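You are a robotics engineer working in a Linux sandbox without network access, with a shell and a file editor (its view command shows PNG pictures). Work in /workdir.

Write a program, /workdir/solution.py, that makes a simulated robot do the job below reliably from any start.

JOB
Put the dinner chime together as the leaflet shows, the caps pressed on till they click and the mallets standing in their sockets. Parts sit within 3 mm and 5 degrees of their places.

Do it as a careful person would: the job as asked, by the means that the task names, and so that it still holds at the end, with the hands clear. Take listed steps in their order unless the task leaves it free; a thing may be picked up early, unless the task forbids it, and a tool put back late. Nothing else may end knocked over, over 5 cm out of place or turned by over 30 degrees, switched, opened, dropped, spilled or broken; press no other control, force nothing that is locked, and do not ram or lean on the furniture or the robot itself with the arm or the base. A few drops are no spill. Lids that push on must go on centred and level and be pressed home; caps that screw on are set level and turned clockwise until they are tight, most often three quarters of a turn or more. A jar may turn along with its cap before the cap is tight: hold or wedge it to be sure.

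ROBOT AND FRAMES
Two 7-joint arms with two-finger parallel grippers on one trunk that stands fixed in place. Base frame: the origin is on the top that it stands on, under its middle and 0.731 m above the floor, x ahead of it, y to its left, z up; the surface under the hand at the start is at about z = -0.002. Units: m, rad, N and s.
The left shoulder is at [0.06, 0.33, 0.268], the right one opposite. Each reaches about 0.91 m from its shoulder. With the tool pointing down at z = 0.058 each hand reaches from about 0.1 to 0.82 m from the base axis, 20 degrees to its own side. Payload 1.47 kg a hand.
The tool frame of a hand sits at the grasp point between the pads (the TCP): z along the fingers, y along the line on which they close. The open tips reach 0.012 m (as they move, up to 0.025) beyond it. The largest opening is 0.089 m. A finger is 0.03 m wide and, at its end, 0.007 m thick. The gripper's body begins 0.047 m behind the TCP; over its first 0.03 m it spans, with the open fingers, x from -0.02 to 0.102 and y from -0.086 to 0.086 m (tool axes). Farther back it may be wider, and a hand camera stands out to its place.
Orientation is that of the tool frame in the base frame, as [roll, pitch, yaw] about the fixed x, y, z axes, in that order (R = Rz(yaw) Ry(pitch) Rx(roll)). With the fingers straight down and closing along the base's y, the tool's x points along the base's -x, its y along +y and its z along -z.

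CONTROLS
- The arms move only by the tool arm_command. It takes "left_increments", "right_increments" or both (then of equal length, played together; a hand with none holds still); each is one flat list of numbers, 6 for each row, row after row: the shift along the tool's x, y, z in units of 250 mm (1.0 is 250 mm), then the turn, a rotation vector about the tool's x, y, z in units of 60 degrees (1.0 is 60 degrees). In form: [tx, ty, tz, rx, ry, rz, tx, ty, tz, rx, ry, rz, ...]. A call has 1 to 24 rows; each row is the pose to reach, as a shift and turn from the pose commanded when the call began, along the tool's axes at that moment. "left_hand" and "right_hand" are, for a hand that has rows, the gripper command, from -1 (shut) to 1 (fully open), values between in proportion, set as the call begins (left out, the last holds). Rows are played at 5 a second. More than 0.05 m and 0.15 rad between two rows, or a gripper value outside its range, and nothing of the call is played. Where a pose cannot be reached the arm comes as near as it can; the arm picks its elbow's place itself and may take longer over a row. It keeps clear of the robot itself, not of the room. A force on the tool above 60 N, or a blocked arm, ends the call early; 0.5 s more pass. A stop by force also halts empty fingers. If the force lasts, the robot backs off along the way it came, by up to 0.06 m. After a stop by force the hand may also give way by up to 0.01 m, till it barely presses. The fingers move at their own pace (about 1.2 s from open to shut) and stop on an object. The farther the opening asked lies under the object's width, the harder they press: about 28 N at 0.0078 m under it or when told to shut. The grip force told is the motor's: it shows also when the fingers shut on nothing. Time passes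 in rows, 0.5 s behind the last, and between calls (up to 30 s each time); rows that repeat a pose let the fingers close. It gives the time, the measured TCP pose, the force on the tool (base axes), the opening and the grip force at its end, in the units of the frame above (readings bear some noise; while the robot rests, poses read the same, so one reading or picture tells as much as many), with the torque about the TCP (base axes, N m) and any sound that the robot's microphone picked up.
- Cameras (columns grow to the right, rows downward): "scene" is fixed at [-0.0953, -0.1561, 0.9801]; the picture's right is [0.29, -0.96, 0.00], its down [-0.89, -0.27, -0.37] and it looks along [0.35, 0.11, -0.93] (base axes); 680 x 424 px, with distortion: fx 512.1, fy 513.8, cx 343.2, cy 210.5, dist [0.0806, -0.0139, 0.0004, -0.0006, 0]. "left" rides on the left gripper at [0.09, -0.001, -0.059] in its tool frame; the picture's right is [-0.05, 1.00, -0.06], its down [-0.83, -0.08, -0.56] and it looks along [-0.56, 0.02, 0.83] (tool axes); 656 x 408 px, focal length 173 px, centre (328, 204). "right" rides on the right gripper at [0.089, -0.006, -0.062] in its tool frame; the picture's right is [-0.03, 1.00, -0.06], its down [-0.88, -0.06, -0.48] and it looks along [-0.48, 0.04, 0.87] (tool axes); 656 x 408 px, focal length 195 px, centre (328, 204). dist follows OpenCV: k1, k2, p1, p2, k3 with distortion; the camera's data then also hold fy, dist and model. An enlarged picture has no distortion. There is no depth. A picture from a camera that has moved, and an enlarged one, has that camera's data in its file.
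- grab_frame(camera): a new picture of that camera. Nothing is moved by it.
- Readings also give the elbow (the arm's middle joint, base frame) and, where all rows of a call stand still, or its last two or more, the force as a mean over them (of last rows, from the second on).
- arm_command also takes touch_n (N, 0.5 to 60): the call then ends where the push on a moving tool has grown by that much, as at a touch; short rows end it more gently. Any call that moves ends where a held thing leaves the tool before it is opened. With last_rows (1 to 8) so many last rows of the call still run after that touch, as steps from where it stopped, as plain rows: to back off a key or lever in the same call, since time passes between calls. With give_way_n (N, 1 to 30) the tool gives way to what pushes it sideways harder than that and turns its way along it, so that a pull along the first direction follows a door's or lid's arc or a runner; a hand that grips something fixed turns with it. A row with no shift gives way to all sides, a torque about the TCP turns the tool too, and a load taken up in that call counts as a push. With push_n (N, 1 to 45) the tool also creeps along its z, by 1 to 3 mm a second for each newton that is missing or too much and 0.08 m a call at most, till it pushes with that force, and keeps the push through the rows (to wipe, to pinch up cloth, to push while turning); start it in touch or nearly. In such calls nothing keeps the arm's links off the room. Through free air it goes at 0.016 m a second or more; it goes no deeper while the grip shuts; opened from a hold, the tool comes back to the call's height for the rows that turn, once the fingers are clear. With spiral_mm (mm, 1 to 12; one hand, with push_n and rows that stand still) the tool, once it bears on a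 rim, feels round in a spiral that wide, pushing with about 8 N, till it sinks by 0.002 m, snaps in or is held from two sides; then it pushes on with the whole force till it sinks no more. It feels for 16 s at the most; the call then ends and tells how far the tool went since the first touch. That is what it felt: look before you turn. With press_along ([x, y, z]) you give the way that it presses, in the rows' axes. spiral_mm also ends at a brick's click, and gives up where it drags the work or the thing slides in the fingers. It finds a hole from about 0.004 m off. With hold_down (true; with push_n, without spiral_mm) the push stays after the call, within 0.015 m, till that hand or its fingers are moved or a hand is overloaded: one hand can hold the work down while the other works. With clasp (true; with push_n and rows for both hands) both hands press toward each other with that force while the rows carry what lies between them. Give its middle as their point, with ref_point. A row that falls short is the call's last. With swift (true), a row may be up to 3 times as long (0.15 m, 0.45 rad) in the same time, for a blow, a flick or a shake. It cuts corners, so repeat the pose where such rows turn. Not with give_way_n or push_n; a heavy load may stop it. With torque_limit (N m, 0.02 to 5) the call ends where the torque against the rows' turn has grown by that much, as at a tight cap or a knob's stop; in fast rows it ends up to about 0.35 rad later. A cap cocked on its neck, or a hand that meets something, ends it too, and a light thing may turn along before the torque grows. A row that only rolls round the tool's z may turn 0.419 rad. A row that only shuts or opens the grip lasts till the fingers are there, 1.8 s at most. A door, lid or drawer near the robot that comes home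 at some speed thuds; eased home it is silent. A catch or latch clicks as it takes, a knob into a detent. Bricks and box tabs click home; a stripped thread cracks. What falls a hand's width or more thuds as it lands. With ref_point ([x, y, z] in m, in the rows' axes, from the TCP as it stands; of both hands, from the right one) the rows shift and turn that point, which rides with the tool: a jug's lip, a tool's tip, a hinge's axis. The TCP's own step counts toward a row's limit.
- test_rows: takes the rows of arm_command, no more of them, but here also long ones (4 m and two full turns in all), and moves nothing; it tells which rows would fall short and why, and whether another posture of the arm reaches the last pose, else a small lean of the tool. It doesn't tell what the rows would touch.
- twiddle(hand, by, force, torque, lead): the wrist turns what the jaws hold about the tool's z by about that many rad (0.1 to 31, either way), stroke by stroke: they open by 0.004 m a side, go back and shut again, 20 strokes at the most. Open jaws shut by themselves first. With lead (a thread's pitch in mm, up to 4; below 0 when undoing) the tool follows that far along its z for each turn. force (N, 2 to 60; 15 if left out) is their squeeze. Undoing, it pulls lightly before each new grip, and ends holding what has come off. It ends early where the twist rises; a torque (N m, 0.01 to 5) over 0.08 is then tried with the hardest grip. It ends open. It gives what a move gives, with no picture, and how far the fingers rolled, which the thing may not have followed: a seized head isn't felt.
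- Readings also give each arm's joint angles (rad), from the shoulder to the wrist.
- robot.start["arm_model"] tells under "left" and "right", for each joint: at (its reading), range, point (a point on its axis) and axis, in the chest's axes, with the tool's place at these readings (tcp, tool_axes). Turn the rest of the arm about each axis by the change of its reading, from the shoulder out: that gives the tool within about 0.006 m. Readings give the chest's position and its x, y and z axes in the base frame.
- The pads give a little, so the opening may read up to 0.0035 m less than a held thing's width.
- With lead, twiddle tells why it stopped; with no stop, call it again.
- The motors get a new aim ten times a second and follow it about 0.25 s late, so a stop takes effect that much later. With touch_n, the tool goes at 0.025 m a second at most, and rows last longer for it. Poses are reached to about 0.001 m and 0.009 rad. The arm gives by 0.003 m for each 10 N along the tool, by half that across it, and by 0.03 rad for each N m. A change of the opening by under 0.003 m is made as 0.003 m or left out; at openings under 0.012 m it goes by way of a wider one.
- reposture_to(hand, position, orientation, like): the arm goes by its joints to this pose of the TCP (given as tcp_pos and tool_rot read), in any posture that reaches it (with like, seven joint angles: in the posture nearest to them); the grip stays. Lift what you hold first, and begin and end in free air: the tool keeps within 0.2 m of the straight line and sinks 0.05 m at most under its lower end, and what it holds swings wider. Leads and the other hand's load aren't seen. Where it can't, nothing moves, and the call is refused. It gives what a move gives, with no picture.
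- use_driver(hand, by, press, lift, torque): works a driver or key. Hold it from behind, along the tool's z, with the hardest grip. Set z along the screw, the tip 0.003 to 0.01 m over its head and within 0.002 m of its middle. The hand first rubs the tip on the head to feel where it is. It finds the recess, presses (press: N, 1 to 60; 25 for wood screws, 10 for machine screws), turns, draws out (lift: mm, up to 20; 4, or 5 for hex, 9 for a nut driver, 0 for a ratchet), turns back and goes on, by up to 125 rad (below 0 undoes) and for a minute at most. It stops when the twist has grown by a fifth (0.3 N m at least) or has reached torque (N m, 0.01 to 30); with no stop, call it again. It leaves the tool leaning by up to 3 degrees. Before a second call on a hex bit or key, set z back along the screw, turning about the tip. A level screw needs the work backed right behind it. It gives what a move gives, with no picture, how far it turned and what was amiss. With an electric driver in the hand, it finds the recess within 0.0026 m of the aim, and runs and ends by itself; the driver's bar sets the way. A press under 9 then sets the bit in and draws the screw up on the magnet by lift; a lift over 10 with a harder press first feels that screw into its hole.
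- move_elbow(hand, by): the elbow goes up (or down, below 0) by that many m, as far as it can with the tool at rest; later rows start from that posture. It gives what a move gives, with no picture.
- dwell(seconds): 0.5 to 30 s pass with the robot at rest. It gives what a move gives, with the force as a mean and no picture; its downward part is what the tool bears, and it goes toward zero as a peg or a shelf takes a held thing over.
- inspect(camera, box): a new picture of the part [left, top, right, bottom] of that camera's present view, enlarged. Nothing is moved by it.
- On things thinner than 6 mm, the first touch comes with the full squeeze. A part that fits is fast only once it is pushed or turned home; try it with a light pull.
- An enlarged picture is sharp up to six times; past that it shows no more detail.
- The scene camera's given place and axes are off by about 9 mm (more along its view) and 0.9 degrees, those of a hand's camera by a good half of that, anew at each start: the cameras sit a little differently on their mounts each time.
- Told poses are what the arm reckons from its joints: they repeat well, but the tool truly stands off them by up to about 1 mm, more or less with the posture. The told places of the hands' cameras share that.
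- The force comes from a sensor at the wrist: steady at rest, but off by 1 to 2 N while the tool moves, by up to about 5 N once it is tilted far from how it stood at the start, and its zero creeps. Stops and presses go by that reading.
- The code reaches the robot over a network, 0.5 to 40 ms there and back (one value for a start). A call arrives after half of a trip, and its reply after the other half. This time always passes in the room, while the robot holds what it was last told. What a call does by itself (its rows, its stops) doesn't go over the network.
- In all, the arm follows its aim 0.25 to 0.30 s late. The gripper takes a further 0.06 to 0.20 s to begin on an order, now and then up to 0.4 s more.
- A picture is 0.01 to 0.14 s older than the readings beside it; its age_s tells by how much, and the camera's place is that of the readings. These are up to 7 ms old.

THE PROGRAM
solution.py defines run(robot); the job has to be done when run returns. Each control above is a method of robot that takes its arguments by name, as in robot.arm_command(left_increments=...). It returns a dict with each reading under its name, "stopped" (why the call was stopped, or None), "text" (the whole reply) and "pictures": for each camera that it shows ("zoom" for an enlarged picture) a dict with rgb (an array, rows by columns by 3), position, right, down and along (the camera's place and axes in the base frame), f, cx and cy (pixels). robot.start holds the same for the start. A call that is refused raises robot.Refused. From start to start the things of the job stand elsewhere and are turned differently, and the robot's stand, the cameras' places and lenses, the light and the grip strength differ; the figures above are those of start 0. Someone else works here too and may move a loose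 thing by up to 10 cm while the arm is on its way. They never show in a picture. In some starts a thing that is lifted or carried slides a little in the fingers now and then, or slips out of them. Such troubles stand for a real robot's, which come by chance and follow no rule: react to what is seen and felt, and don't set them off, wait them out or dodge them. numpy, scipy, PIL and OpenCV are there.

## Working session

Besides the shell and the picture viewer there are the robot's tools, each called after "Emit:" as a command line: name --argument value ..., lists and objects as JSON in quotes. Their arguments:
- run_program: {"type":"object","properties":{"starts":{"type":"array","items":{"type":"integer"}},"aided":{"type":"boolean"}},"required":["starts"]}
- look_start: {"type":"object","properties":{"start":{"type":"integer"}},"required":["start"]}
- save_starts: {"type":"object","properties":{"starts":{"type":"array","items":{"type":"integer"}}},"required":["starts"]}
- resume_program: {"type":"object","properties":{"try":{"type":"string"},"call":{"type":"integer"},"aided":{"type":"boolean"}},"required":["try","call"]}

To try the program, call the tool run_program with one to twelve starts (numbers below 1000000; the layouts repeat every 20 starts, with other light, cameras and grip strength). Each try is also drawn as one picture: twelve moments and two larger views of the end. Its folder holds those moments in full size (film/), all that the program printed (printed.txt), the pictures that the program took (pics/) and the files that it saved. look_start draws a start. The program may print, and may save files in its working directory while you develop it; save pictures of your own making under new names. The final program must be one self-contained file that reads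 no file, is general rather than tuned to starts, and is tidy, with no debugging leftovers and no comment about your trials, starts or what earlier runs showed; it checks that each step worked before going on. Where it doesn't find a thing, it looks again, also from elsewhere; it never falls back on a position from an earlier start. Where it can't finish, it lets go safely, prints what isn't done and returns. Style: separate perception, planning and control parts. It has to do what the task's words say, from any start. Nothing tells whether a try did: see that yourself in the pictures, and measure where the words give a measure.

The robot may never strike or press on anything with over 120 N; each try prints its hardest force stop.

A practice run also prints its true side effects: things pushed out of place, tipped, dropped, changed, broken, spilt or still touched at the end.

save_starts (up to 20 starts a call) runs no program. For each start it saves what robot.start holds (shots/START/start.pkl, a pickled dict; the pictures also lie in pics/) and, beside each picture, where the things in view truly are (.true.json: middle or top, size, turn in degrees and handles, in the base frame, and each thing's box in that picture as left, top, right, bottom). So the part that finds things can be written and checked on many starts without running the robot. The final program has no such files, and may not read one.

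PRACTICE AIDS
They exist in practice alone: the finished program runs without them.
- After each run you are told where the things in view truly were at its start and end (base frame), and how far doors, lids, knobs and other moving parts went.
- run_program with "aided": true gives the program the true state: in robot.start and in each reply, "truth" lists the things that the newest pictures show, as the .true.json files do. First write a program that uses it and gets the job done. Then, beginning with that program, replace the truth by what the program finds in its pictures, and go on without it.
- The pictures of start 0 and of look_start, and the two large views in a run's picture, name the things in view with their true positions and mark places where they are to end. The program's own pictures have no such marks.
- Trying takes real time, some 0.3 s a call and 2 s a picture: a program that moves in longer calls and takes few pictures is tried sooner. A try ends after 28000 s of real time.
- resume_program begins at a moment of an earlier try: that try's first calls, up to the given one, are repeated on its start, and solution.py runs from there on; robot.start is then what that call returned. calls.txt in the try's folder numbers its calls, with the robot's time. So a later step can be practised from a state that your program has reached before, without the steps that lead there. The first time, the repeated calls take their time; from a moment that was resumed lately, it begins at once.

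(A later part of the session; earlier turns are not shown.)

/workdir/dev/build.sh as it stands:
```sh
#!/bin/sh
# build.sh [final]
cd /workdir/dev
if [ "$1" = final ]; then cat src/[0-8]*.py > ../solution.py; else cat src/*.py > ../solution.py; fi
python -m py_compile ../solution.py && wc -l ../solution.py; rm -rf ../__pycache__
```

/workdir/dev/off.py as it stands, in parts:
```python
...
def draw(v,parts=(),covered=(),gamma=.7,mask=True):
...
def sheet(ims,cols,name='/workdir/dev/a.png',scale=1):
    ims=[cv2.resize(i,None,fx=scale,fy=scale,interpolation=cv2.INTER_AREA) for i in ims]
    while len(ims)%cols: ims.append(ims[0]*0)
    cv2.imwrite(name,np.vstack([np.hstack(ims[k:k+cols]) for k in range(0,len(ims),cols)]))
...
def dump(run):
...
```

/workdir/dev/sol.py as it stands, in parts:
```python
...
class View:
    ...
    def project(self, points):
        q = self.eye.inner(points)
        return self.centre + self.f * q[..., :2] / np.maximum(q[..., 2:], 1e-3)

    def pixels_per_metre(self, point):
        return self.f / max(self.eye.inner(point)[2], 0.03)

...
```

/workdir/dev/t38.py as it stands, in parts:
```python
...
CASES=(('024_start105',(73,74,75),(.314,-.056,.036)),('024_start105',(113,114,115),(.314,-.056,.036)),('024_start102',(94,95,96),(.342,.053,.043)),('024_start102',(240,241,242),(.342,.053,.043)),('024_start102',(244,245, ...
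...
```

```bash
cd /workdir/dev && sed -n 360,700p src/40_control.py; cat src/90_debug.py; cat harness.py
```

```text
    def view_box(self, arm):
        """Views of the box from above, which also tell anew where it stands."""
        bench = self.bench
        for _ in range(3):
            points = np.concatenate([part.skin[::50] for part in (bench.box, *bench.seated)])
            views = self.views_of(self.call(arm), points, 0.015, 0.26)
            if self.track_box(views):
                return views
            self.seek_box()
        raise Setback('the box is not to be seen clearly')

    def audit(self, arm):
        """Looks whether the parts are in their seats, and strikes off those that are not."""
        bench = self.bench
        views = self.view_box(arm)
        parts = {seat: seat.part(bench.box) for seat in bench.filled}
        for seat, part in parts.items():
            others = [parts[other] for other in parts if other is not seat and other not in BAR_SEATS]
            if not sits(part, [view.without(others) for view in views]):
                bench.filled.remove(seat)


# =============================================================================
# Control: the job
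# =============================================================================

class Assembly:
    """Takes the parts to their seats in the leaflet's order."""

    def __init__(self, robot):
        self.troubles = (Setback, robot.Refused)
        self.arms = [Arm(robot, side) for side in ('left', 'right')]
        self.bench = Bench([(0, 0)] + [arm.linkage.shoulder[:2] for arm in self.arms])
        self.scout = Scout(self.arms, self.bench)
        self.clicked = []
        self.failed_grips = []
        self.taken_from = None

    def undone(self):
        missing = [f'{seat.name} is not in its place' for seat in SEATS if seat not in self.bench.filled]
        return missing + [f'{seat.name} has not clicked' for seat in CAP_SEATS
                          if seat in self.bench.filled and seat not in self.clicked]

    def work(self):
        for arm in sorted(self.arms, key=lambda arm: -arm.aim.p[1] * arm.outward):
            arm.unwind()
        self.persist('getting the bearings', 3, self.scout.get_bearings)
        left, right = self.arms
        for seats, arm in ((BAR_SEATS, left), (CAP_SEATS, right), (MALLET_SEATS, right)):
            for _ in range(3):
                for seat in seats:
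                    self.persist(f'fitting {seat.name}', 8, self.fit_part, seat)
                    if seat in CAP_SEATS and seat not in self.clicked:
                        self.persist(f'pressing {seat.name}', 3, self.press, arm, seat)
                self.persist('checking the chime', 3, self.scout.audit, arm)
                if all(seat in self.bench.filled for seat in seats):
                    break

    def persist(self, what, goes, step, *arguments):
        """Has so many goes at a step, and frees the hands after each that fails."""
        for _ in range(goes):
            try:
                return step(*arguments)
            except self.troubles as trouble:
                print(f'While {what}: {trouble}.')
                self.free_hands()
        raise Setback(f'{what} has failed {goes} times')

    def free_hands(self):
        """Puts what a hand still holds back where it was taken, or else down where it is."""
        for arm in self.arms:
            for _ in range(2):
                with suppress(*self.troubles):
                    if arm.load:
                        self.put_down(self.scout.call(arm), [tool_for(arm.load, self.taken_from)], [0])
            with suppress(*self.troubles):
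                if arm.load:
                    self.set_down(arm, arm.aim.p[2])

    def fit_part(self, seat):
        """Finds a part, gets it free and the right way up, and puts it into its seat."""
        arm = self.arms[0]
        for _ in range(16):
            if seat in self.bench.filled:
                return
            try:
                if not any(arm.load for arm in self.arms):
                    part = self.scout.locate(seat.kind)
                    arm = self.scout.arm_at(part.mark)
                    if not self.pick(arm, part, seatings(seat, self.bench.box) * int(right_way_up(part))):
                        self.nudge(arm, part)
                    continue
                arm = self.scout.call(next(arm for arm in self.arms if arm.load))
                if right_way_up(self.taken_from):
                    self.insert(arm, seat)
                elif seat.kind == 'cap':
                    self.put_down(arm, *tipped_poses(arm.load, self.taken_from, self.bench.room(), arm.linkage.shoulder))
                else:
                    self.hand_over(arm)
            except (Slip, Cramp) as trouble:
                print(f'While fitting {seat.name}: {trouble}.')
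                if isinstance(trouble, Slip):
                    self.scout.look_round(arm.tool.p, seat.kind)
        raise Setback('it does not get into its seat')

    def pick(self, arm, part, goals):
        """Takes a part with a grip that also serves to put it down in one of the poses `goals`.

        False, with nothing moved, if the fingers have no room for that.
        """
        room, options = self.bench.room(taking=part), grips(part)
        tight = tightness(options, room, self.failed_grips)
        if tight.min() > 130 - 60 * len(self.failed_grips):
            self.failed_grips = []
            return False
        costs = grip_costs(options, tight, part, goals, room, arm.linkage, arm.joints)
        index, way = arm.choose([[grip.tool.shifted(UP * 0.04), grip.tool] for grip in options], costs, room)
        grip = options[index]
        arm.open_to(grip.opening)
        self.failed_grips.append(grip.tool)
        self.come_down(arm, way)
        if not still_there(part, arm.look(part.skin[::20], 0.015), self.bench.parts):
            raise Setback('it is no longer where it was seen')
        self.close_on(arm, part, grip)
        self.failed_grips, self.taken_from = [], part
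        self.bench.loose.remove(part)
        arm.play([arm.aim.shifted(UP * rise * MM) for rise in (4, 12, 25)])
        arm.check_load()
        return True

    def close_on(self, arm, part, grip):
        """Feels its way straight into a grip and shuts the fingers; backs out if that fails."""
        start = arm.aim
        arm.feel(grip.tool.p - start.p, 4)
        if (grip.tool.p - arm.tool.p) @ unit(grip.tool.p - start.p) < 2 * MM:
            arm.open_to(0)
            if arm.holds(part):
                arm.load = settled_in_grip(part, grip.point, arm.tool)
                arm.pinch = arm.tool.inner(grip.point) * (1, 0, 1)
                return
            arm.open_to(grip.opening)
        arm.move(start)
        raise Setback('the fingers did not get round it')

    def nudge(self, arm, part):
        """Shifts a part with the shut fingers, to where they have room to grip it."""
        room = self.bench.room(taking=part)
        options, costs = nudges(part, self.bench.box, room)
        if not options:
            raise Setback('it is hemmed in')
        costs = costs + arm.linkage.strain([nudge.tool for nudge in options], arm.joints)
        ways = [[nudge.tool.shifted(UP * 0.025), nudge.tool, nudge.tool.shifted(nudge.shift)] for nudge in options]
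        arm.open_to(0)
        index, way = arm.choose(ways, costs, self.bench.room())
        nudge = options[index]
        self.come_down(arm, way)
        touched = arm.feel(-UP * (0.03 if nudge.pressing else 0.025), 3)
        if touched:
            arm.play([arm.aim.shifted(UP * (-2 if nudge.pressing else 2) * MM)])
        start = arm.aim
        arm.feel(nudge.shift, 7 if nudge.pressing else 3)
        self.bench.loose[self.bench.loose.index(part)] = replace(part.shifted(arm.aim.p - start.p), match=2.0)
        arm.play([arm.aim.shifted(UP * 0.025)])

    def hand_over(self, giver):
        """Turns a bar over by passing it to the other hand; gives that hand's arm."""
        taker, = (arm for arm in self.arms if arm is not giver)
        room, poses = self.bench.room(), offering_poses(giver.outward)
        costs = room.crowding(poses, giver.width) + np.arange(len(poses))
        giver.move(*giver.choose([[pose] for pose in poses], costs, room)[1])
        bar = self.measure_load(giver, giver.look(giver.tool.outer(giver.load.skin[::20]), 0.012))
        grip = taking_over(bar, giver.tool.outer(giver.pinch))
        taker.open_to(grip.opening)
        taker.move(*taker.choose([[grip.tool.shifted(-0.12 * grip.tool.R[:, 2]), grip.tool]], [0], room)[1])
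        taker.move(grip.tool.shifted(-0.03 * grip.tool.R[:, 2]))
        self.close_on(taker, bar, grip)
        self.taken_from = self.taken_from.overturned()
        self.let_go(giver, grip.opening)
        giver.move(giver.aim.shifted(-0.08 * giver.aim.R[:, 2]))
        return self.scout.call(taker)

    def come_down(self, arm, way):
        """Follows a route, and feels its way down the end of it, where unseen things might stand."""
        goal = way[-1]
        safe = min(way[-2].p[2], self.bench.table + 0.13)
        if safe < goal.p[2] + 5 * MM:
            arm.move(*way)
            return
        above = goal.shifted(UP * (safe - goal.p[2]))
        arm.move(*way[:-1], above)
        if arm.feel(goal.p - arm.aim.p, 5, 4 * MM):
            arm.move(above)
            raise Setback('the hand met something on its way down')

    def carry_over(self, arm, seat):
        """Carries the load to a little above its seat."""
        box, room = self.bench.box, self.bench.room()
        poses = [tool_for(arm.load, goal) for goal in seatings(seat, box)]
        costs = room.crowding(poses, release_opening(arm.load)) + arm.linkage.strain(poses, arm.joints)
        height = seat.entry * MM * box.tall + 0.014
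        ways = [[pose.shifted(UP * height), pose, *retreat(pose, arm.load)] for pose in poses]
        costs = costs + arm.linkage.strain([way[-1] for way in ways], arm.joints) / 2
        self.come_down(arm, arm.choose(ways, costs, room)[1])

    def measure_load(self, arm, view):
        """Tells anew from this view how the load sits in the fingers, and gives it in the base frame."""
        held = held_part(arm.tool.carrying(arm.load), view, arm.tool.outer(arm.pinch))
        if held.match < 0.35:
            raise Setback('it is not to be made out in the fingers')
        arm.load = arm.tool.seeing(held)
        return held

    def line_up(self, arm, seat):
        """Looks at the load and the box till the one hangs over its seat on the other.

        Gives the tool pose in which the load would be home.
        """
        for _ in range(5):
            held, box = arm.tool.carrying(arm.load), self.bench.box
            entry = seat.entry * MM * box.tall
            close = arm.look(np.vstack([held.skin[::20], box.at(seat.place)]), 0.012)
            held = self.measure_load(arm, close)
            if not self.scout.track_box([arm.look(box.skin[::50], 0.01)], [close], [held]):
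                self.scout.view_box(arm)
                self.carry_over(arm, seat)
                continue
            home = tool_for(arm.load, nearest_seating(seat, self.bench.box, held))
            above = home.shifted(UP * (entry + 0.014))
            if distance(above.outer(arm.load.skin[::20]), held.skin[::20]).max() < 3 * MM:
                return home
            arm.move(above)
        raise Setback('it does not line up with its seat')

    def insert(self, arm, seat):
        """Lowers the load into its seat. Where it lands on the pin or rim instead, it tries just beside."""
        self.carry_over(arm, seat)
        arm.clicked = False
        for along, across in ((0, 0), (0, 0), (1.5, 0), (-1.5, 0), (0, 1.5), (0, -1.5), (3, 0), (-3, 0)):
            home = self.line_up(arm, seat)
            above, entry = arm.aim, seat.entry * MM * self.bench.box.tall
            sideways = unit(home.R[:, 1] * (1, 1, 0))
            home = home.shifted((across * sideways + along * np.cross(UP, sideways)) * MM)
            arm.move(home.shifted(UP * (entry + 4 * MM)))
            for force in (5, 8):
                met = arm.feel(UP * (home.p[2] - (seat.slack + 2) * MM - arm.aim.p[2]), force)
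                arm.check_load()
                if met and abs(arm.tool.p[2] - home.p[2]) < seat.slack * MM:
                    self.bench.filled.append(seat)
                    self.clicked = [other for other in self.clicked if other is not seat] + [seat] * arm.clicked
                    self.let_go(arm, release_opening(arm.load))
                    return
            arm.move(above)
        self.free_hands()
        self.scout.view_box(arm)
        raise Setback('it does not go down')

    def let_go(self, arm, opening):
        part, arm.load = arm.load, None
        arm.open_to(opening)
        arm.move(*retreat(arm.aim, part))

    def set_down(self, arm, drop):
        """Lowers the load till it touches, and leaves it there as a loose part."""
        arm.feel(-UP * drop, 4)
        self.bench.loose.append(arm.tool.carrying(replace(arm.load, match=2.0)))
        self.let_go(arm, arm.load.girth + 0.008)

    def put_down(self, arm, poses, costs):
        """Leaves the load as a loose part, in the best of these tool poses."""
        room = self.bench.room()
        costs = costs + room.crowding(poses, release_opening(arm.load)) + arm.linkage.strain(poses, arm.joints)
        self.come_down(arm, arm.choose([[pose.shifted(UP * 0.025), pose] for pose in poses], costs, room)[1])
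        self.set_down(arm, 0.04)

    def press(self, arm, seat):
        """Presses a cap with the shut fingers, harder and harder till it clicks."""
        self.scout.call(arm)
        room, cap = self.bench.room(), seat.part(self.bench.box)
        top = cap.at((0, 0, CAP[-1][0])) + UP * (finger_reach(0) + 2 * MM)
        poses = [Pose(top, pointing(heading * DEG)) for heading in range(0, 360, 15)]
        costs = room.crowding(poses, 0) + arm.linkage.strain(poses, arm.joints)
        _, way = arm.choose([[pose.shifted(UP * 0.014), pose] for pose in poses], costs, room)
        arm.move(*way)
        arm.open_to(0)
        if not self.scout.track_box([arm.look(self.bench.box.skin[::50], 0.01)]):
            self.scout.view_box(arm)
            raise Setback('the box is no longer where it was seen')
        arm.move(way[-1].shifted(seat.part(self.bench.box).p - cap.p))
        above, unloaded, arm.clicked = arm.aim, arm.force, False
        if arm.feel(-UP * 0.02, 4):
            touching = arm.aim
            for _ in range(16):
                push = arm.force - unloaded
                if arm.clicked or push[2] > 50:
                    break
                if not arm.play([arm.aim.shifted(push * (0.2, 0.2, 0) * MM - UP * 2 * MM)]):
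                    break
            arm.play(between(arm.aim, touching, 5 * MM, 1))
        arm.move(above)
        if not arm.clicked:
            self.scout.audit(arm)
            raise Setback('it did not click')
        self.clicked.append(seat)


def run(robot):
    job = Assembly(robot)
    try:
        job.work()
    except job.troubles as trouble:
        print(f'Stopping: {trouble}.')
    try:
        job.free_hands()
        job.scout.call(None)
    except job.troubles as trouble:
        print(f'While clearing the hands away: {trouble}.')
    undone = job.undone()
    print('Not done: ' + '; '.join(undone) + '.' if undone else 'The chime is put together.')


# ---- development layer (never part of the final file) ----
import pickle, time, traceback, builtins
np.set_printoptions(suppress=True, linewidth=200, precision=1)
_LOG = open('log.txt', 'w'); _VIEWS = []; _STATE = dict(truth=None, clock=0, calls=0)
def _log(*a):
    builtins.print(f"{_STATE['clock']:6.1f} c{_STATE['calls']} v{len(_VIEWS)-1}", *a, file=_LOG, flush=True)
def print(*a):
    builtins.print(*a); _log('PRINT', *a)
class _Robot:
    def __init__(s, r): s.r = r; s.start = r.start; s.Refused = r.Refused
    def __getattr__(s, n):
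        def call(**k):
            _STATE['calls'] += 1
            try: r = getattr(s.r, n)(**k)
            except s.r.Refused as e:
                _log('REFUSED', n, e); raise
            _STATE['clock'] = r.get('clock', _STATE['clock'])
            if r.get('truth') and n in ('inspect', 'grab_frame'): _STATE['truth'] = r['truth']
            if n == 'test_rows' and 'every row' not in r['text']: _log('  short:', r['text'][:160].replace('\n', ' '))
            odd = {x: r[x] for x in r if x == 'heard' or 'reach' in x and n not in ('test_rows', 'move_elbow')}
            if r['stopped'] and 'as much as was asked' not in r['stopped'] or odd: _log('  reply', r['stopped'], odd)
            return r
        return call
def _err(p):
    if p is None: return 'None'
    s = f'{p.kind} m{p.match:.2f} at{p.p*1000}'
    name = {'box': 'chime box', 'cap': 'bar cap', 'mallet': 'chime mallet'}.get(p.kind, p.kind + ' spot tone bar')
    T = [t for t in _STATE['truth'] or [] if t['name'] == name]
    tilt = np.degrees(np.arccos(np.clip(p.R[2, 2], -1, 1)))
    if not T: return s + f' tilt{tilt:.1f}'
    c = p.at((0, 0, {'box': -9.5, 'cap': 0, 'mallet': 80}.get(p.kind, -4)))
    t = min(T, key=lambda t: distance(c, t['centre']))
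    s += f" err{(c - t['centre'])*1000} tilt{tilt:.1f}/{t.get('tilt')}"
    if p.kind not in ('cap', 'mallet'): s += f" dyaw{(np.degrees(bearing(p.R[:, 0])) - t['yaw'] + 45) % 90 - 45:.1f}"
    if p.kind == 'mallet': s += f" tall{p.tall:.3f}/{t['size'][2]/.16:.3f}"
    return s
def _wrap(owner, name, after):
    g = owner if isinstance(owner, dict) else None
    f = g[name] if g else getattr(owner, name)
    def w(*a, **k):
        r = f(*a, **k)
        try: after(r, *a, **k)
        except Exception as e: _log('debug error', name, repr(e))
        return r
    g.__setitem__(name, w) if g else setattr(owner, name, w)
def _pose(p):
    lean = swing(-UP, p.R[:, 2])
    return f'{p.p*1000} h{np.degrees(bearing(-lean.T @ p.R[:, 0])):.0f} tilt{np.degrees(np.arcsin(p.R[2, 0])):.0f} roll{np.degrees(np.arcsin(p.R[2, 1])):.0f}'
def _keep(v, arm, *a, **k):
    _VIEWS.append(dict(side=arm.side, rgb=cv2.imencode('.png', v.rgb)[1], told=(v.told.p, v.told.R), f=v.f, centre=v.centre, tool=(v.tool.p, v.tool.R),
                       width=v.width, truth=_STATE['truth'], load=arm.load and vars(arm.load), pinch=getattr(arm, 'pinch', None), joints=arm.joints, call=_STATE['calls'], loose=[vars(p) for p in _JOB[0].bench.loose],
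                       box=_JOB[0].bench.box and vars(_JOB[0].bench.box), filled=[s.name for s in _JOB[0].bench.filled]))
_JOB = []
_wrap(Assembly, '__init__', lambda r, s, *a: _JOB.append(s))
_wrap(Arm, 'look', _keep)
_wrap(Arm, 'choose', lambda r, s, ways, costs, room: _log(' choose', s.side, f'cost{costs[r[0]]:.1f} rank{int((costs < costs[r[0]]).sum())}', _pose(ways[r[0]][-1]), f'top{r[1][0].p[2]*1000:.0f} q{s.joints}'))
_wrap(Arm, 'feel', lambda r, s, shift, *a: _log('  feel', r, f'of{shift[2]*1000:.1f} z{s.tool.p[2]*1000:.1f} w{s.width*1000:.1f} F{s.force}'))
_wrap(Scout, 'calibrate', lambda r, s: _log('cal', _err(s.bench.box), f'wide{s.bench.box.wide:.4f}', [a.camera.error * 1000 for a in s.arms]))
_wrap(Scout, 'seek_box', lambda r, s: _log('seek', _err(s.bench.box)))
_wrap(Scout, 'survey', lambda r, s, arm, *a: [_log('survey', arm.side, _err(p)) for p in s.bench.loose if p.p[1] * arm.outward > -0.12])
_wrap(Scout, 'examine', lambda r, *a: _log('examine', _err(r)))
_wrap(Scout, 'track_box', lambda r, s, *a: _log(' track', r, _err(s.bench.box)))
_wrap(globals(), 'held_part', lambda r, p, v, *a: _log(' held', _err(r), 'moved', (r.p - p.p) @ v.tool.R * 1000, turn_of(r.R @ p.R.T) @ v.tool.R / DEG, f'w{v.width*1000:.1f}/{p.girth*1000:.1f}'))
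_wrap(globals(), 'fit', lambda r, *a, **k: _STATE.__setitem__('fit', r))
_wrap(globals(), 'sits', lambda r, p, *a: _log(' sits', r, _err(_STATE['fit']), 'off', (_STATE['fit'].p - p.p) * 1000))
_wrap(Assembly, 'pick', lambda r, *a: _log(' picked', r))
_wrap(globals(), 'still_there', lambda r, *a: _log(' hover', r, _err(_STATE['fit'])))
_wrap(globals(), 'tightness', lambda r, *a: _log(f' tight {r.min():.1f}'))
_wrap(Assembly, 'nudge', lambda r, *a: _log('NUDGED'))
_wrap(Assembly, 'hand_over', lambda r, *a: _log('HANDED'))
_wrap(Assembly, 'set_down', lambda r, *a: _log('SET DOWN'))
_wrap(Scout, 'look_round', lambda r, s, place, kind: _log('ROUND', place * 1000, [_err(p) for p in s.bench.loose if p.kind == kind]))
_wrap(Arm, 'unwind', lambda r, s: _STATE['calls'] > 5 and _log('UNWOUND', s.side))
_wrap(Assembly, 'insert', lambda r, s, arm, seat: _log('SEATED', seat.name))
_wrap(Arm, 'play', lambda r, s, *a, **k: np.linalg.norm(s.force) > 9 and _log('   force', s.force, s.tool.p * 1000))
_run = run
def run(robot):
    t0 = time.process_time()
    try: _run(_Robot(robot))
    except Exception as e: _log(traceback.format_exc()); print('CRASH', repr(e))
    job = _JOB[0]
    print(f"clock {_STATE['clock']:.0f} calls {_STATE['calls']} views {len(_VIEWS)} cpu {time.process_time()-t0:.0f}")
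    pickle.dump(dict(views=_VIEWS, cams={a.side: dict(mount=(a.camera.told_mount.p, a.camera.told_mount.R), f=a.camera.f, error=a.camera.error, white=a.camera.white) for a in job.arms},
                     clutter=job.bench.clutter.astype(np.float32), wood=job.bench.woodwork.astype(np.float32)), open('dump.pkl', 'wb'))


# ---- practice harness: opens the fingers during a carry (never part of the final file) ----
_DROPS = dict(rng=None, left=None)
_DROP_KINDS = KINDS
_move0 = Arm.move
def _move(s, *poses):
    if _DROPS['rng'] is None:
        _DROPS['rng'] = np.random.default_rng(int(s.robot.start['pictures']['left']['rgb'].sum()))
        _DROPS['left'] = list(_DROP_KINDS)
    rng = _DROPS['rng']
    if s.load and len(poses) > 6 and s.load.kind in _DROPS['left'] and rng.random() < 0.7:
        _DROPS['left'].remove(s.load.kind)
        k = int(rng.integers(2, len(poses) - 2))
        _log('HARNESS drop', s.load.kind, k, len(poses))
        s.play(list(poses[:k]))
        s.play(list(poses[k:k + 3]), **{f'{s.side}_hand': float(2 * (s.width + 0.006) / MAX_OPENING - 1)})
        if s.load.kind == 'mallet': s.open_to(0.035)
        s.open_to(0)
        s.check_load()
        poses = poses[k + 2:]
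    return _move0(s, *poses)
Arm.move = _move
```

```bash
cd /workdir/dev && ./build.sh && cat t38.py && cat off.py ed.py resume.py rep.py
```

```text
2139 ../solution.py
from off import *
import sol
CASES=(('024_start105',(73,74,75),(.314,-.056,.036)),('024_start105',(113,114,115),(.314,-.056,.036)),('024_start102',(94,95,96),(.342,.053,.043)),('024_start102',(240,241,242),(.342,.053,.043)),('024_start102',(244,245,246),(.342,.053,.043)),('024_start102',(101,102,103),(.396,.061,.044)),('024_start104',(106,107,108),(.263,.026,.045)))
if __name__=='__main__':
  for run,ks,p in CASES:
    d,cams,V=dump(run); vs=[V[k] for k in ks]; kit=vs[0].box; p=np.array(p); z=kit.at((0,0,-44))[2]+.025; out=[]
    for v in vs:
        pl=round_things(v,'dark',z,4*MM,14*MM*kit.wide,.035,(p[:2]-.19,p[:2]+.19),gaps=3)
        e=[np.linalg.norm(np.cross(unit(q-v.eye.p),q-p)) for q in pl]
        if not e or min(e)>.008: out.append(f'nocand({len(pl)})'); continue
        c=cap_at(pl[np.argmin(e)],v,vs,kit); out.append(f'rank{np.argmin(e)} '+(f'm{c.match:.2f} e{distance(c.p,p)*1000:.1f}' if c else 'None'))
    print(run,ks,out)
import pickle, glob, time, sys, warnings
src=''.join(open(f).read() for f in sorted(glob.glob('/workdir/dev/src/[0-8]*.py')))
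open('/workdir/dev/sol.py','w').write(src)
sys.path.insert(0,'/workdir/dev')
from sol import *
def load(path):
    d=pickle.load(open(path,'rb')); cams={}; views=[]
    for side,(Rm,tm,f) in d['mount'].items():
        pic=dict(right=Rm[:,0],down=Rm[:,1],along=Rm[:,2],position=tm,f=f,rgb=np.zeros((408,656,3)))
        cams[side]=Camera(pic,Pose(np.zeros(3),np.eye(3)))
    for e in d['log']:
        if 'read' not in e: continue
        s=e['side']; r=e['read'][s]
        tool=Pose(np.array(r[s+'_tcp_pos']),Rotation.from_euler('xyz',r[s+'_tool_rot']).as_matrix())
        v=View(e['pic'],cams[s],tool,r[s+'_width']); v.tag=e['tag']; v.side=s; views.append(v)
    return d,cams,views
def draw(v,parts=(),covered=(),gamma=.7,mask=True):
    im=(255*np.clip(v.rgb/v.camera.white/255,0,1)**gamma).astype(np.uint8)[:,:,::-1].copy()
    if mask: im[cv2.morphologyEx(v.open,cv2.MORPH_GRADIENT,np.ones((2,2)))>0]=(255,0,255)
    for p in parts:
        if p is None: continue
        for st in (box_strokes(p,v,covered,True) if p.kind=="box" else outline(p,v)):
            for q in v.project(p.at(st[0])).round().astype(int):
                if 0<=q[0]<im.shape[1] and 0<=q[1]<im.shape[0]: im[q[1],q[0]]=(0,255,0)
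    return im
def sheet(ims,cols,name='/workdir/dev/a.png',scale=1):
    ims=[cv2.resize(i,None,fx=scale,fy=scale,interpolation=cv2.INTER_AREA) for i in ims]
    while len(ims)%cols: ims.append(ims[0]*0)
    cv2.imwrite(name,np.vstack([np.hstack(ims[k:k+cols]) for k in range(0,len(ims),cols)]))
def yaw(p): return np.degrees(np.arctan2(p.R[1,0],p.R[0,0]))
np.set_printoptions(suppress=True,linewidth=200,precision=3)
ALL={s.name:s for s in BAR_SEATS+CAP_SEATS+MALLET_SEATS}
def dump(run):
    d=pickle.load(open(glob.glob(f'/workdir/runs/{run}/dump.pkl')[0],'rb')); cams={}; views=[]
    for side,c in d['cams'].items():
        p,R=c['mount']; cam=cams[side]=Camera(dict(right=R[:,0],down=R[:,1],along=R[:,2],position=p,f=c['f'],rgb=np.zeros((408,656,3))),Pose(np.zeros(3),np.eye(3)))
        cam.error,cam.white=c['error'],c['white']
    class L(dict):
        def __missing__(s,k):
            e=d['views'][k]; p,R=e['told']
            v=View(dict(right=R[:,0],down=R[:,1],along=R[:,2],position=p,f=e['f'],cx=e['centre'][0]+.5,cy=e['centre'][1]+.5,rgb=cv2.imdecode(e['rgb'],1)),cams[e['side']],Pose(*e['tool']),e['width'])
            v.side,v.truth,v.pinch,v.k=e['side'],e['truth'],e['pinch'],k
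            v.load=e['load'] and Part(**e['load']); v.box=e['box'] and Part(**e['box']); v.filled=[ALL[n] for n in e['filled']]; v.covered=[x.kind for x in v.filled if x in BAR_SEATS]
            s[k]=v; return v
    return d,cams,L()
import glob
def sub(old,new,count=1):
    hits=[(f,open(f).read()) for f in sorted(glob.glob('/workdir/dev/src/*.py'))]
    hits=[(f,s) for f,s in hits if old in s]
    n=sum(s.count(old) for f,s in hits)
    assert n==count or count==0 and n, (n,old[:80])
    for f,s in hits: open(f,'w').write(s.replace(old,new))
def block(start,end,new):
    hits=[(f,open(f).read()) for f in sorted(glob.glob('/workdir/dev/src/*.py'))]
    hits=[(f,s) for f,s in hits if start in s]
    assert len(hits)==1 and hits[0][1].count(start)==1,start
    f,s=hits[0]; a=s.index(start); b=s.index(end,a+len(start)) if end else len(s)
    open(f,'w').write(s[:a]+new+s[b:])
"""resume.py RUN CALL [extra.py]: builds a dev solution.py that takes over the state of an earlier try"""
import sys,re,pickle,base64,zlib,glob,numpy as np
run,call=sys.argv[1],int(sys.argv[2])
d=pickle.load(open(f'/workdir/runs/{run}/dump.pkl','rb')); st=pickle.load(open('/workdir/shots/0/start.pkl','rb'))
if 'call' in d['views'][0]: e=[e for e in d['views'] if e['call']<=call][-1]
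else: e=d['views'][[int(m[2]) for l in open(f'/workdir/runs/{run}/log.txt') if (m:=re.search(r' c(\d+) v(\d+)',l)) and int(m[1])<=call][-1]]
filled=[l.split('SEATED ')[1].strip() for l in open(f'/workdir/runs/{run}/log.txt') if 'SEATED' in l and int(re.search(r' c(\d+) ',l)[1])<=call]
S=dict(cams=d['cams'],clutter=d['clutter'].astype(np.float16),wood=d['wood'],box=e['box'],filled=sorted(set(e['filled']+filled)),loose=e.get('loose',[]),arm_model=st['arm_model'])
blob=base64.b85encode(zlib.compress(pickle.dumps(S))).decode()
src=''.join(open(f).read() for f in sorted(glob.glob('/workdir/dev/src/*.py')))
src+=f'''
import base64, zlib
_S = pickle.loads(zlib.decompress(base64.b85decode({blob!r})))
_STATE['calls'] = {call}
def _bearings(self):
    b = self.bench
    b.box, b.clutter, b.woodwork, b.loose = Part(**_S['box']), _S['clutter'].astype(float), _S['wood'].astype(float), [Part(**p) for p in _S['loose']]
    b.filled = [s for s in BAR_SEATS + CAP_SEATS + MALLET_SEATS if s.name in _S['filled']]
    _JOB[0].clicked = [s for s in b.filled if s in CAP_SEATS]
    for a in self.arms: a.camera.error, a.camera.white = _S['cams'][a.side]['error'], _S['cams'][a.side]['white']
    Arm.unwind = _unwind
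_unwind = Arm.unwind; Arm.unwind = lambda s: None; Scout.get_bearings = _bearings
_run2 = run
def run(robot):
    pics = {{k: dict(position=c['mount'][0], right=c['mount'][1][:, 0], down=c['mount'][1][:, 1], along=c['mount'][1][:, 2], f=c['f'], rgb=np.zeros((408, 656, 3))) for k, c in _S['cams'].items()}}
    r = robot.dwell(seconds=0.5); _STATE['calls'] += 1
    for k, p in pics.items():
        R = Rotation.from_euler('xyz', r[k + '_tool_rot']).as_matrix()
        for n in ('position', 'right', 'down', 'along'): p[n] = R @ p[n]
        p['position'] = p['position'] + r[k + '_tcp_pos']
    robot.start = dict(r, pictures=pics, arm_model=_S['arm_model'])
    _run2(robot)
'''
if len(sys.argv)>3: src+=open(sys.argv[3]).read()
open('/workdir/solution.py','w').write(src); compile(src,'s','exec'); print(len(src),S['filled'])
import sys,glob,re
from collections import Counter
N=int(sys.argv[2]) if len(sys.argv)>2 else 14
for r in sorted(glob.glob(f'/workdir/runs/{sys.argv[1]}'),key=lambda r:int(r.split('start')[-1])):
    L=[re.sub(' +',' ',l).strip() for l in open(r+'/log.txt')]
    print('==',r.split('/')[-1]); seen=Counter(); out=[]; tries=[]; n=0
    for l in L:
        if ' held ' in l: n+=1
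        if 'SEATED' in l: tries.append(n); n=0
        m=re.search(r' m(\d\.\d\d) ',l); m=float(m[1]) if m else 1
        e=re.search(r'err\[(.*?)\]',l); e=max(abs(float(x)) for x in e[1].split()) if e else 0
        c=re.search(r'cost([\d.]+) rank(\d+)',l)
        mv=re.search(r'moved \[(.*?)\] \[(.*?)\]',l); mv=max(abs(float(x)) for x in (mv[1]+' '+mv[2]).split()) if mv else 0
        if any(w in l for w in ('seek','clock','put together','ROUND','Not done','left the tool')): continue
        if ' survey' in l: show=e>6
        else: show=m<0.62 or e>2.2 or mv>2.5 or any(w in l for w in ('PRINT','NUDGED','HANDED','UNWOUND','SET DOWN','REFUSED')) or ('reply' in l and 'snap' not in l) or 'examine None' in l or c and (float(c[1])>30 or int(c[2])>2) or ' False' in l and 'feel' not in l
        key=' '.join(l.split()[3:5])+(l[-25:] if 'PRINT' in l else '')
        if show:
            seen[key]+=1
            if seen[key]<=2: out.append(re.sub(r' q\[.*|PRINT While | tall\S+','',l.split(' ',1)[1])[:140])
    print('\n'.join(out[:N]+[f'looks per seat {tries}']))
```

Emit:
run_program --starts '[122,123]'

```text
start 122: the program ran to its end; ended at 702 s after 458 calls; force stops 0; side effects: none; picture: runs/025_start122/film.png
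truly, at the start (base frame, m): chime box middle [0.338, 0.044, 0.026], turned -84.0 degrees; red spot tone bar middle [0.304, 0.413, 0.009], turned -80.0 degrees; yellow spot tone bar middle [0.338, 0.351, 0.009], turned 90.0 degrees; green spot tone bar middle [0.322, 0.304, 0.009], turned -88.0 degrees; blue spot tone bar middle [0.324, 0.256, 0.009], turned 99.0 degrees; chime mallet middle [0.352, -0.219, 0.011], turned -81.0 degrees; chime mallet middle [0.359, -0.27, 0.011], turned -81.0 degrees; bar cap middle [0.198, -0.088, 0.0], turned -15.0 degrees; bar cap middle [0.314, -0.169, 0.006], turned 74.0 degrees; bar cap middle [0.329, -0.106, 0.0], turned 61.0 degrees; bar cap middle [0.429, -0.166, 0.006], turned 14.0 degrees; mallet tray middle [0.358, -0.219, 0.002], turned -81.0 degrees; leaflet middle [0.557, 0.107, 0.117], turned -88.0 degrees; yellow t-shirt middle [0.486, -0.445, 0.026], its own corners (two of the hem, then the upper outer ends) [[0.479, -0.37, -0.003], [0.489, -0.438, -0.003], [0.395, -0.495, -0.003], [0.557, -0.39, -0.003]], the middle of its top edge [0.468, -0.525, 0.001], 20% lying open; clothes basket middle [0.477, -0.443, 0.029], turned -178.0 degrees; bar tray middle [0.321, 0.329, -0.001], turned -88.0 degrees
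truly, at the end (base frame, m): chime box middle [0.338, 0.044, 0.026], turned -84.0 degrees; red spot tone bar middle [0.329, 0.128, 0.045], turned -84.0 degrees; yellow spot tone bar middle [0.335, 0.079, 0.045], turned 96.0 degrees; green spot tone bar middle [0.339, 0.03, 0.045], turned -84.0 degrees; blue spot tone bar middle [0.346, -0.019, 0.045], turned 96.0 degrees; chime mallet middle [0.404, -0.044, 0.085], turned -147.0 degrees; chime mallet middle [0.329, -0.053, 0.085], turned -167.0 degrees; bar cap middle [0.378, 0.133, 0.058], turned -48.0 degrees; bar cap middle [0.379, 0.035, 0.058], turned 79.0 degrees; bar cap middle [0.38, -0.014, 0.058], turned 68.0 degrees; bar cap middle [0.378, 0.084, 0.058], turned 20.0 degrees; bar tray middle [0.321, 0.329, -0.001], turned -88.0 degrees; yellow t-shirt middle [0.486, -0.445, 0.026], its own corners (two of the hem, then the upper outer ends) [[0.479, -0.37, -0.003], [0.489, -0.438, -0.003], [0.395, -0.495, -0.003], [0.557, -0.39, -0.003]], the middle of its top edge [0.468, -0.525, 0.001], 20% lying open; clothes basket middle [0.477, -0.443, 0.029], turned -178.0 degrees; mallet tray middle [0.358, -0.218, 0.002], turned -81.0 degrees; leaflet middle [0.557, 0.107, 0.117], turned -88.0 degrees
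While fitting the yellow bar: it has slipped out of the fingers.
The chime is put together.
clock 702 calls 458 views 118 cpu 48

start 123: the program ran to its end; ended at 756 s after 493 calls; force stops 0; side effects: none; picture: runs/025_start123/film.png
truly, at the start (base frame, m): chime box middle [0.255, 0.074, 0.031], turned -85.0 degrees; red spot tone bar middle [0.355, 0.43, 0.014], turned -83.0 degrees; yellow spot tone bar middle [0.328, 0.319, 0.014], turned 77.0 degrees; green spot tone bar middle [0.364, 0.25, 0.014], turned 90.0 degrees; blue spot tone bar middle [0.369, 0.375, 0.014], turned -96.0 degrees; chime mallet middle [0.347, -0.205, 0.014], turned -92.0 degrees; chime mallet middle [0.346, -0.239, 0.014], turned -93.0 degrees; bar cap middle [0.385, -0.139, 0.008], turned 97.0 degrees; bar cap middle [0.271, -0.153, 0.008], turned 58.0 degrees; bar cap middle [0.209, -0.136, 0.002], turned -77.0 degrees; bar cap middle [0.44, -0.168, 0.008], turned 103.0 degrees; mallet tray middle [0.354, -0.205, 0.005], turned -92.0 degrees; leaflet middle [0.602, 0.081, 0.134], turned -91.0 degrees; bar tray middle [0.357, 0.348, 0.002], turned -98.0 degrees; yellow t-shirt middle [0.487, -0.472, 0.032], its own corners (two of the hem, then the upper outer ends) [[0.483, -0.389, 0.0], [0.491, -0.465, 0.0], [0.384, -0.522, 0.0], [0.568, -0.415, 0.0]], the middle of its top edge [0.463, -0.559, 0.004], 21% lying open; clothes basket middle [0.477, -0.468, 0.036], turned 180.0 degrees
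truly, at the end (base frame, m): chime box middle [0.255, 0.074, 0.031], turned -85.0 degrees; red spot tone bar middle [0.248, 0.161, 0.051], turned -85.0 degrees; yellow spot tone bar middle [0.253, 0.11, 0.051], turned 95.0 degrees; green spot tone bar middle [0.256, 0.059, 0.051], turned 95.0 degrees; blue spot tone bar middle [0.261, 0.009, 0.051], turned -85.0 degrees; chime mallet middle [0.246, -0.025, 0.094], turned -128.0 degrees; chime mallet middle [0.321, -0.017, 0.094], turned 0.0 degrees; bar cap middle [0.297, 0.012, 0.066], turned 122.0 degrees; bar cap middle [0.297, 0.063, 0.066], turned 62.0 degrees; bar cap middle [0.3, 0.166, 0.066], turned -73.0 degrees; bar cap middle [0.298, 0.115, 0.066], turned 127.0 degrees; bar tray middle [0.357, 0.348, 0.002], turned -98.0 degrees; yellow t-shirt middle [0.487, -0.472, 0.032], its own corners (two of the hem, then the upper outer ends) [[0.483, -0.389, 0.0], [0.491, -0.465, 0.0], [0.384, -0.522, 0.0], [0.568, -0.415, 0.0]], the middle of its top edge [0.463, -0.559, 0.004], 21% lying open; clothes basket middle [0.477, -0.468, 0.036], turned 180.0 degrees; mallet tray middle [0.354, -0.206, 0.005], turned -92.0 degrees
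While fitting the red bar: it has slipped out of the fingers.
While fitting the yellow bar: it has slipped out of the fingers.
While fitting the second mallet: it has slipped out of the fingers.
The chime is put together.
clock 756 calls 493 views 128 cpu 42
```

```bash
cd /workdir/dev && python rep.py '025*' 8; python t38.py; cat > t39.py <<'E'
from t38 import *
ims=[]
for run,ks,p in CASES:
    d,cams,V=dump(run); p=np.array(p)
    for k in ks:
        v=V[k]; u=v.project(p); s=v.pixels_per_metre(p)*0.05
        M=np.array([[110/s,0,110-u[0]*110/s],[0,110/s,110-u[1]*110/s]])
        ims.append(cv2.warpAffine(draw(v),M,(220,220),flags=cv2.INTER_CUBIC))
sheet(ims,6)
E
python t39.py
```

```text
== 025_start122
c72 v22 UNWOUND right
c152 v47 fitting the yellow bar: it has slipped out of the fingers.
looks per seat [1, 2, 1, 1, 1, 1, 1, 1, 1, 1]
== 025_start123
c71 v22 UNWOUND right
c118 v38 fitting the red bar: it has slipped out of the fingers.
c167 v51 fitting the yellow bar: it has slipped out of the fingers.
c283 v81 track True box m0.60 at[255.2 74. 40.8] tilt0.0
c463 v121 choose right cost78.2 rank0 [305. -86.3 25.8] h-153 tilt-24 roll-20 top155
looks per seat [2, 2, 1, 1, 1, 1, 1, 1, 1, 2]
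024_start105 (73, 74, 75) ['rank2 m0.65 e4.2', 'rank2 m0.71 e4.6', 'rank2 m0.64 e4.2']
024_start105 (113, 114, 115) ['rank4 None', 'rank3 m0.59 e11.0', 'nocand(14)']
024_start102 (94, 95, 96) ['nocand(14)', 'nocand(14)', 'rank2 m0.78 e4.7']
024_start102 (240, 241, 242) ['rank1 m0.75 e1.9', 'nocand(8)', 'rank3 m0.56 e6.7']
024_start102 (244, 245, 246) ['nocand(6)', 'rank1 m0.70 e1.9', 'rank0 m0.69 e2.0']
024_start102 (101, 102, 103) ['rank12 m0.58 e3.6', 'nocand(14)', 'rank1 m0.52 e3.4']
024_start104 (106, 107, 108) ['rank1 m0.71 e1.2', 'rank1 m0.71 e1.2', 'rank1 m0.72 e1.2']
```

View /workdir/dev/a.png

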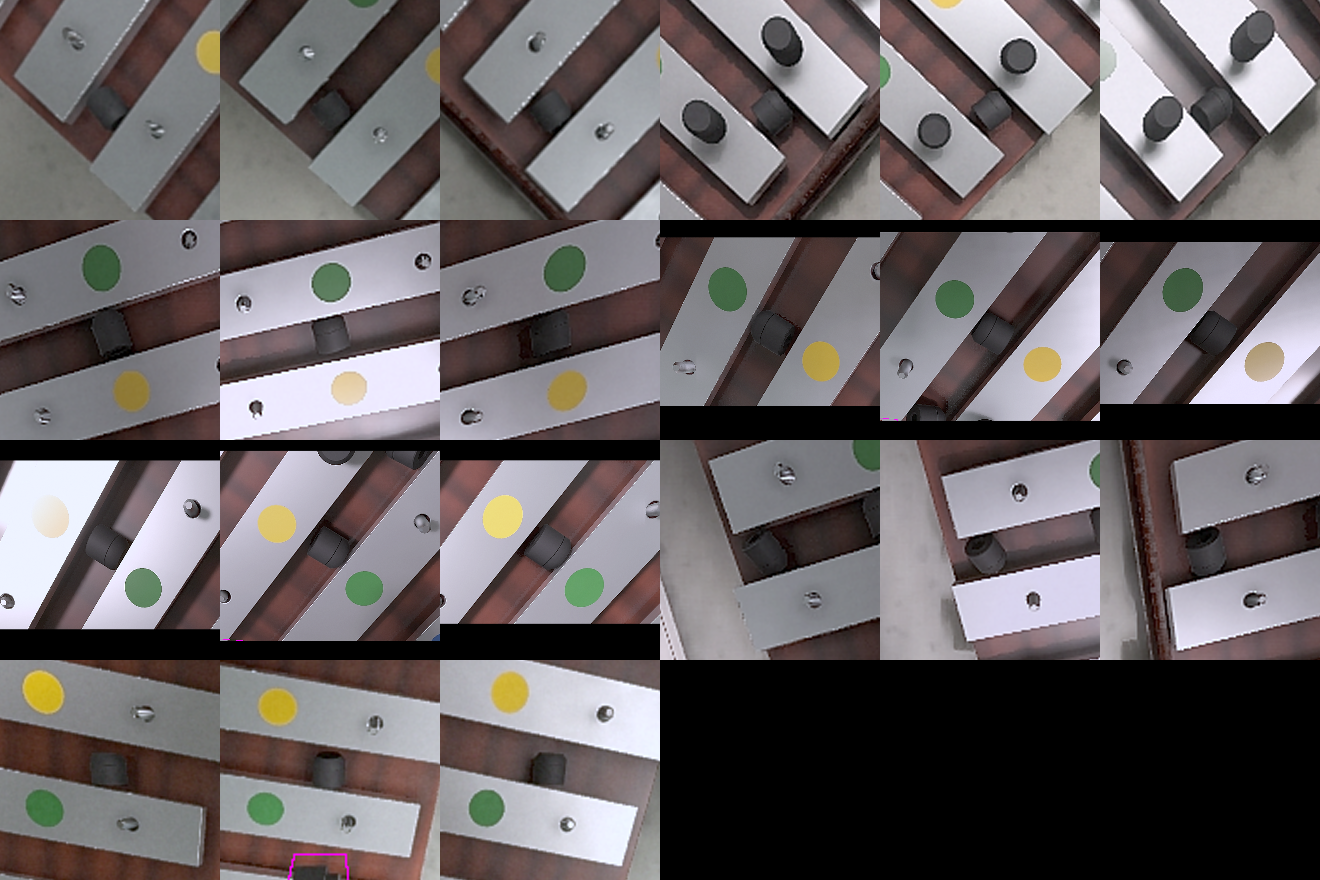

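```bash
cd /workdir/runs && for d in $(ls -d 0*_start* | grep -v '^024'); do [ -f $d/log.txt ] && echo "$d seated=$(grep -c SEATED $d/log.txt) $(grep -A3 'left the tool' $d/log.txt | grep -o 'fitting the [a-z ]*' | sed 's/fitting the //' | tr '\n' ',')"; done | awk '{printf "%s | ", $0} END {print ""}'; grep -B3 -A6 'left the tool' 025_start123/log.txt | cut -c1-170 | tail -14
```

```text
009_start0 seated=10  | 010_start1 seated=3 blue bar, | 010_start2 seated=3  | 010_start3 seated=9  | 010_start4 seated=9  | 010_start5 seated=1 red bar,yellow bar, | 010_start6 seated=0 red bar, | 015_start1 seated=0  | 016_start1 seated=0  | 017_start1 seated=4  | 017_start2 seated=4 cap of the red bar, | 017_start4 seated=4  | 017_start5 seated=4 blue bar, | 018_start1 seated=4  | 018_start6 seated=11 red bar,red bar, | 018_start8 seated=5  | 019_start1 seated=0  | 019_start10 seated=0  | 019_start8 seated=0  | 019_start9 seated=0  | 020_start1 seated=7 blue bar, | 020_start8 seated=10 red bar, | 021_start1 seated=3  | 022_start10 seated=10  | 022_start11 seated=7  | 022_start12 seated=10  | 022_start9 seated=10  | 023_start11 seated=10  | 023_start13 seated=10 green bar, | 023_start14 seated=10  | 023_start15 seated=10  | 023_start16 seated=10  | 023_start18 seated=10  | 023_start19 seated=10  | 023_start7 seated=10  | 025_start122 seated=10 yellow bar, | 025_start123 seated=10 red bar,yellow bar,second mallet, | 
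 257.7 c175 v54  choose left cost3.0 rank0 [329.5 402.8 152.4] h140 tilt0 roll0 top265 q[-0.1 -0.8 -0.2  2.6 -0.1  1.4 -0.2]
 266.9 c181 v57 examine yellow m1.00 at[327.3 317.9  18.3] tilt0.7
 266.9 c181 v57  tight 0.0
--
 677.3 c443 v115   feel False of-40.0 z34.1 w19.6 F[ 0.8 -0.2  0.6]
 680.4 c445 v115  picked True
 680.4 c446 v115  choose right cost5.7 rank0 [ 261.5 -106.   149. ] h-77 tilt62 roll-0 top175 q[-0.2  0.2  0.5  2.3  0.1  1.1  0.3]
 684.1 c447 v115   reply stopped in row 16 (right hand): the held thing left the tool; the commanded pose is now the measured one {'heard': 'thud'}
 684.1 c447 v115 PRINT While fitting the second mallet: it has slipped out of the fingers.
 684.1 c448 v115  choose right cost2.0 rank0 [ 287.7 -243.4  251.1] h-60 tilt14 roll0 top251 q[-0.1 -0.2  0.4  2.5  0.7  1.2 -0.9]
 693.4 c455 v118 ROUND [ 326.8 -124.4  175. ] ['mallet m0.89 at[ 185.8 -122.8   -1.7] tilt86.7']
 693.4 c456 v118  choose right cost1.9 rank0 [ 253.7 -189.   129.3] h-60 tilt14 roll0 top251 q[-0.  -0.8  0.1  2.6  0.3  1.4 -2.1]
 700.9 c462 v121 examine mallet m0.94 at[ 186.9 -123.5   -1.5] tilt87.3
 700.9 c462 v121  tight 47.5
```

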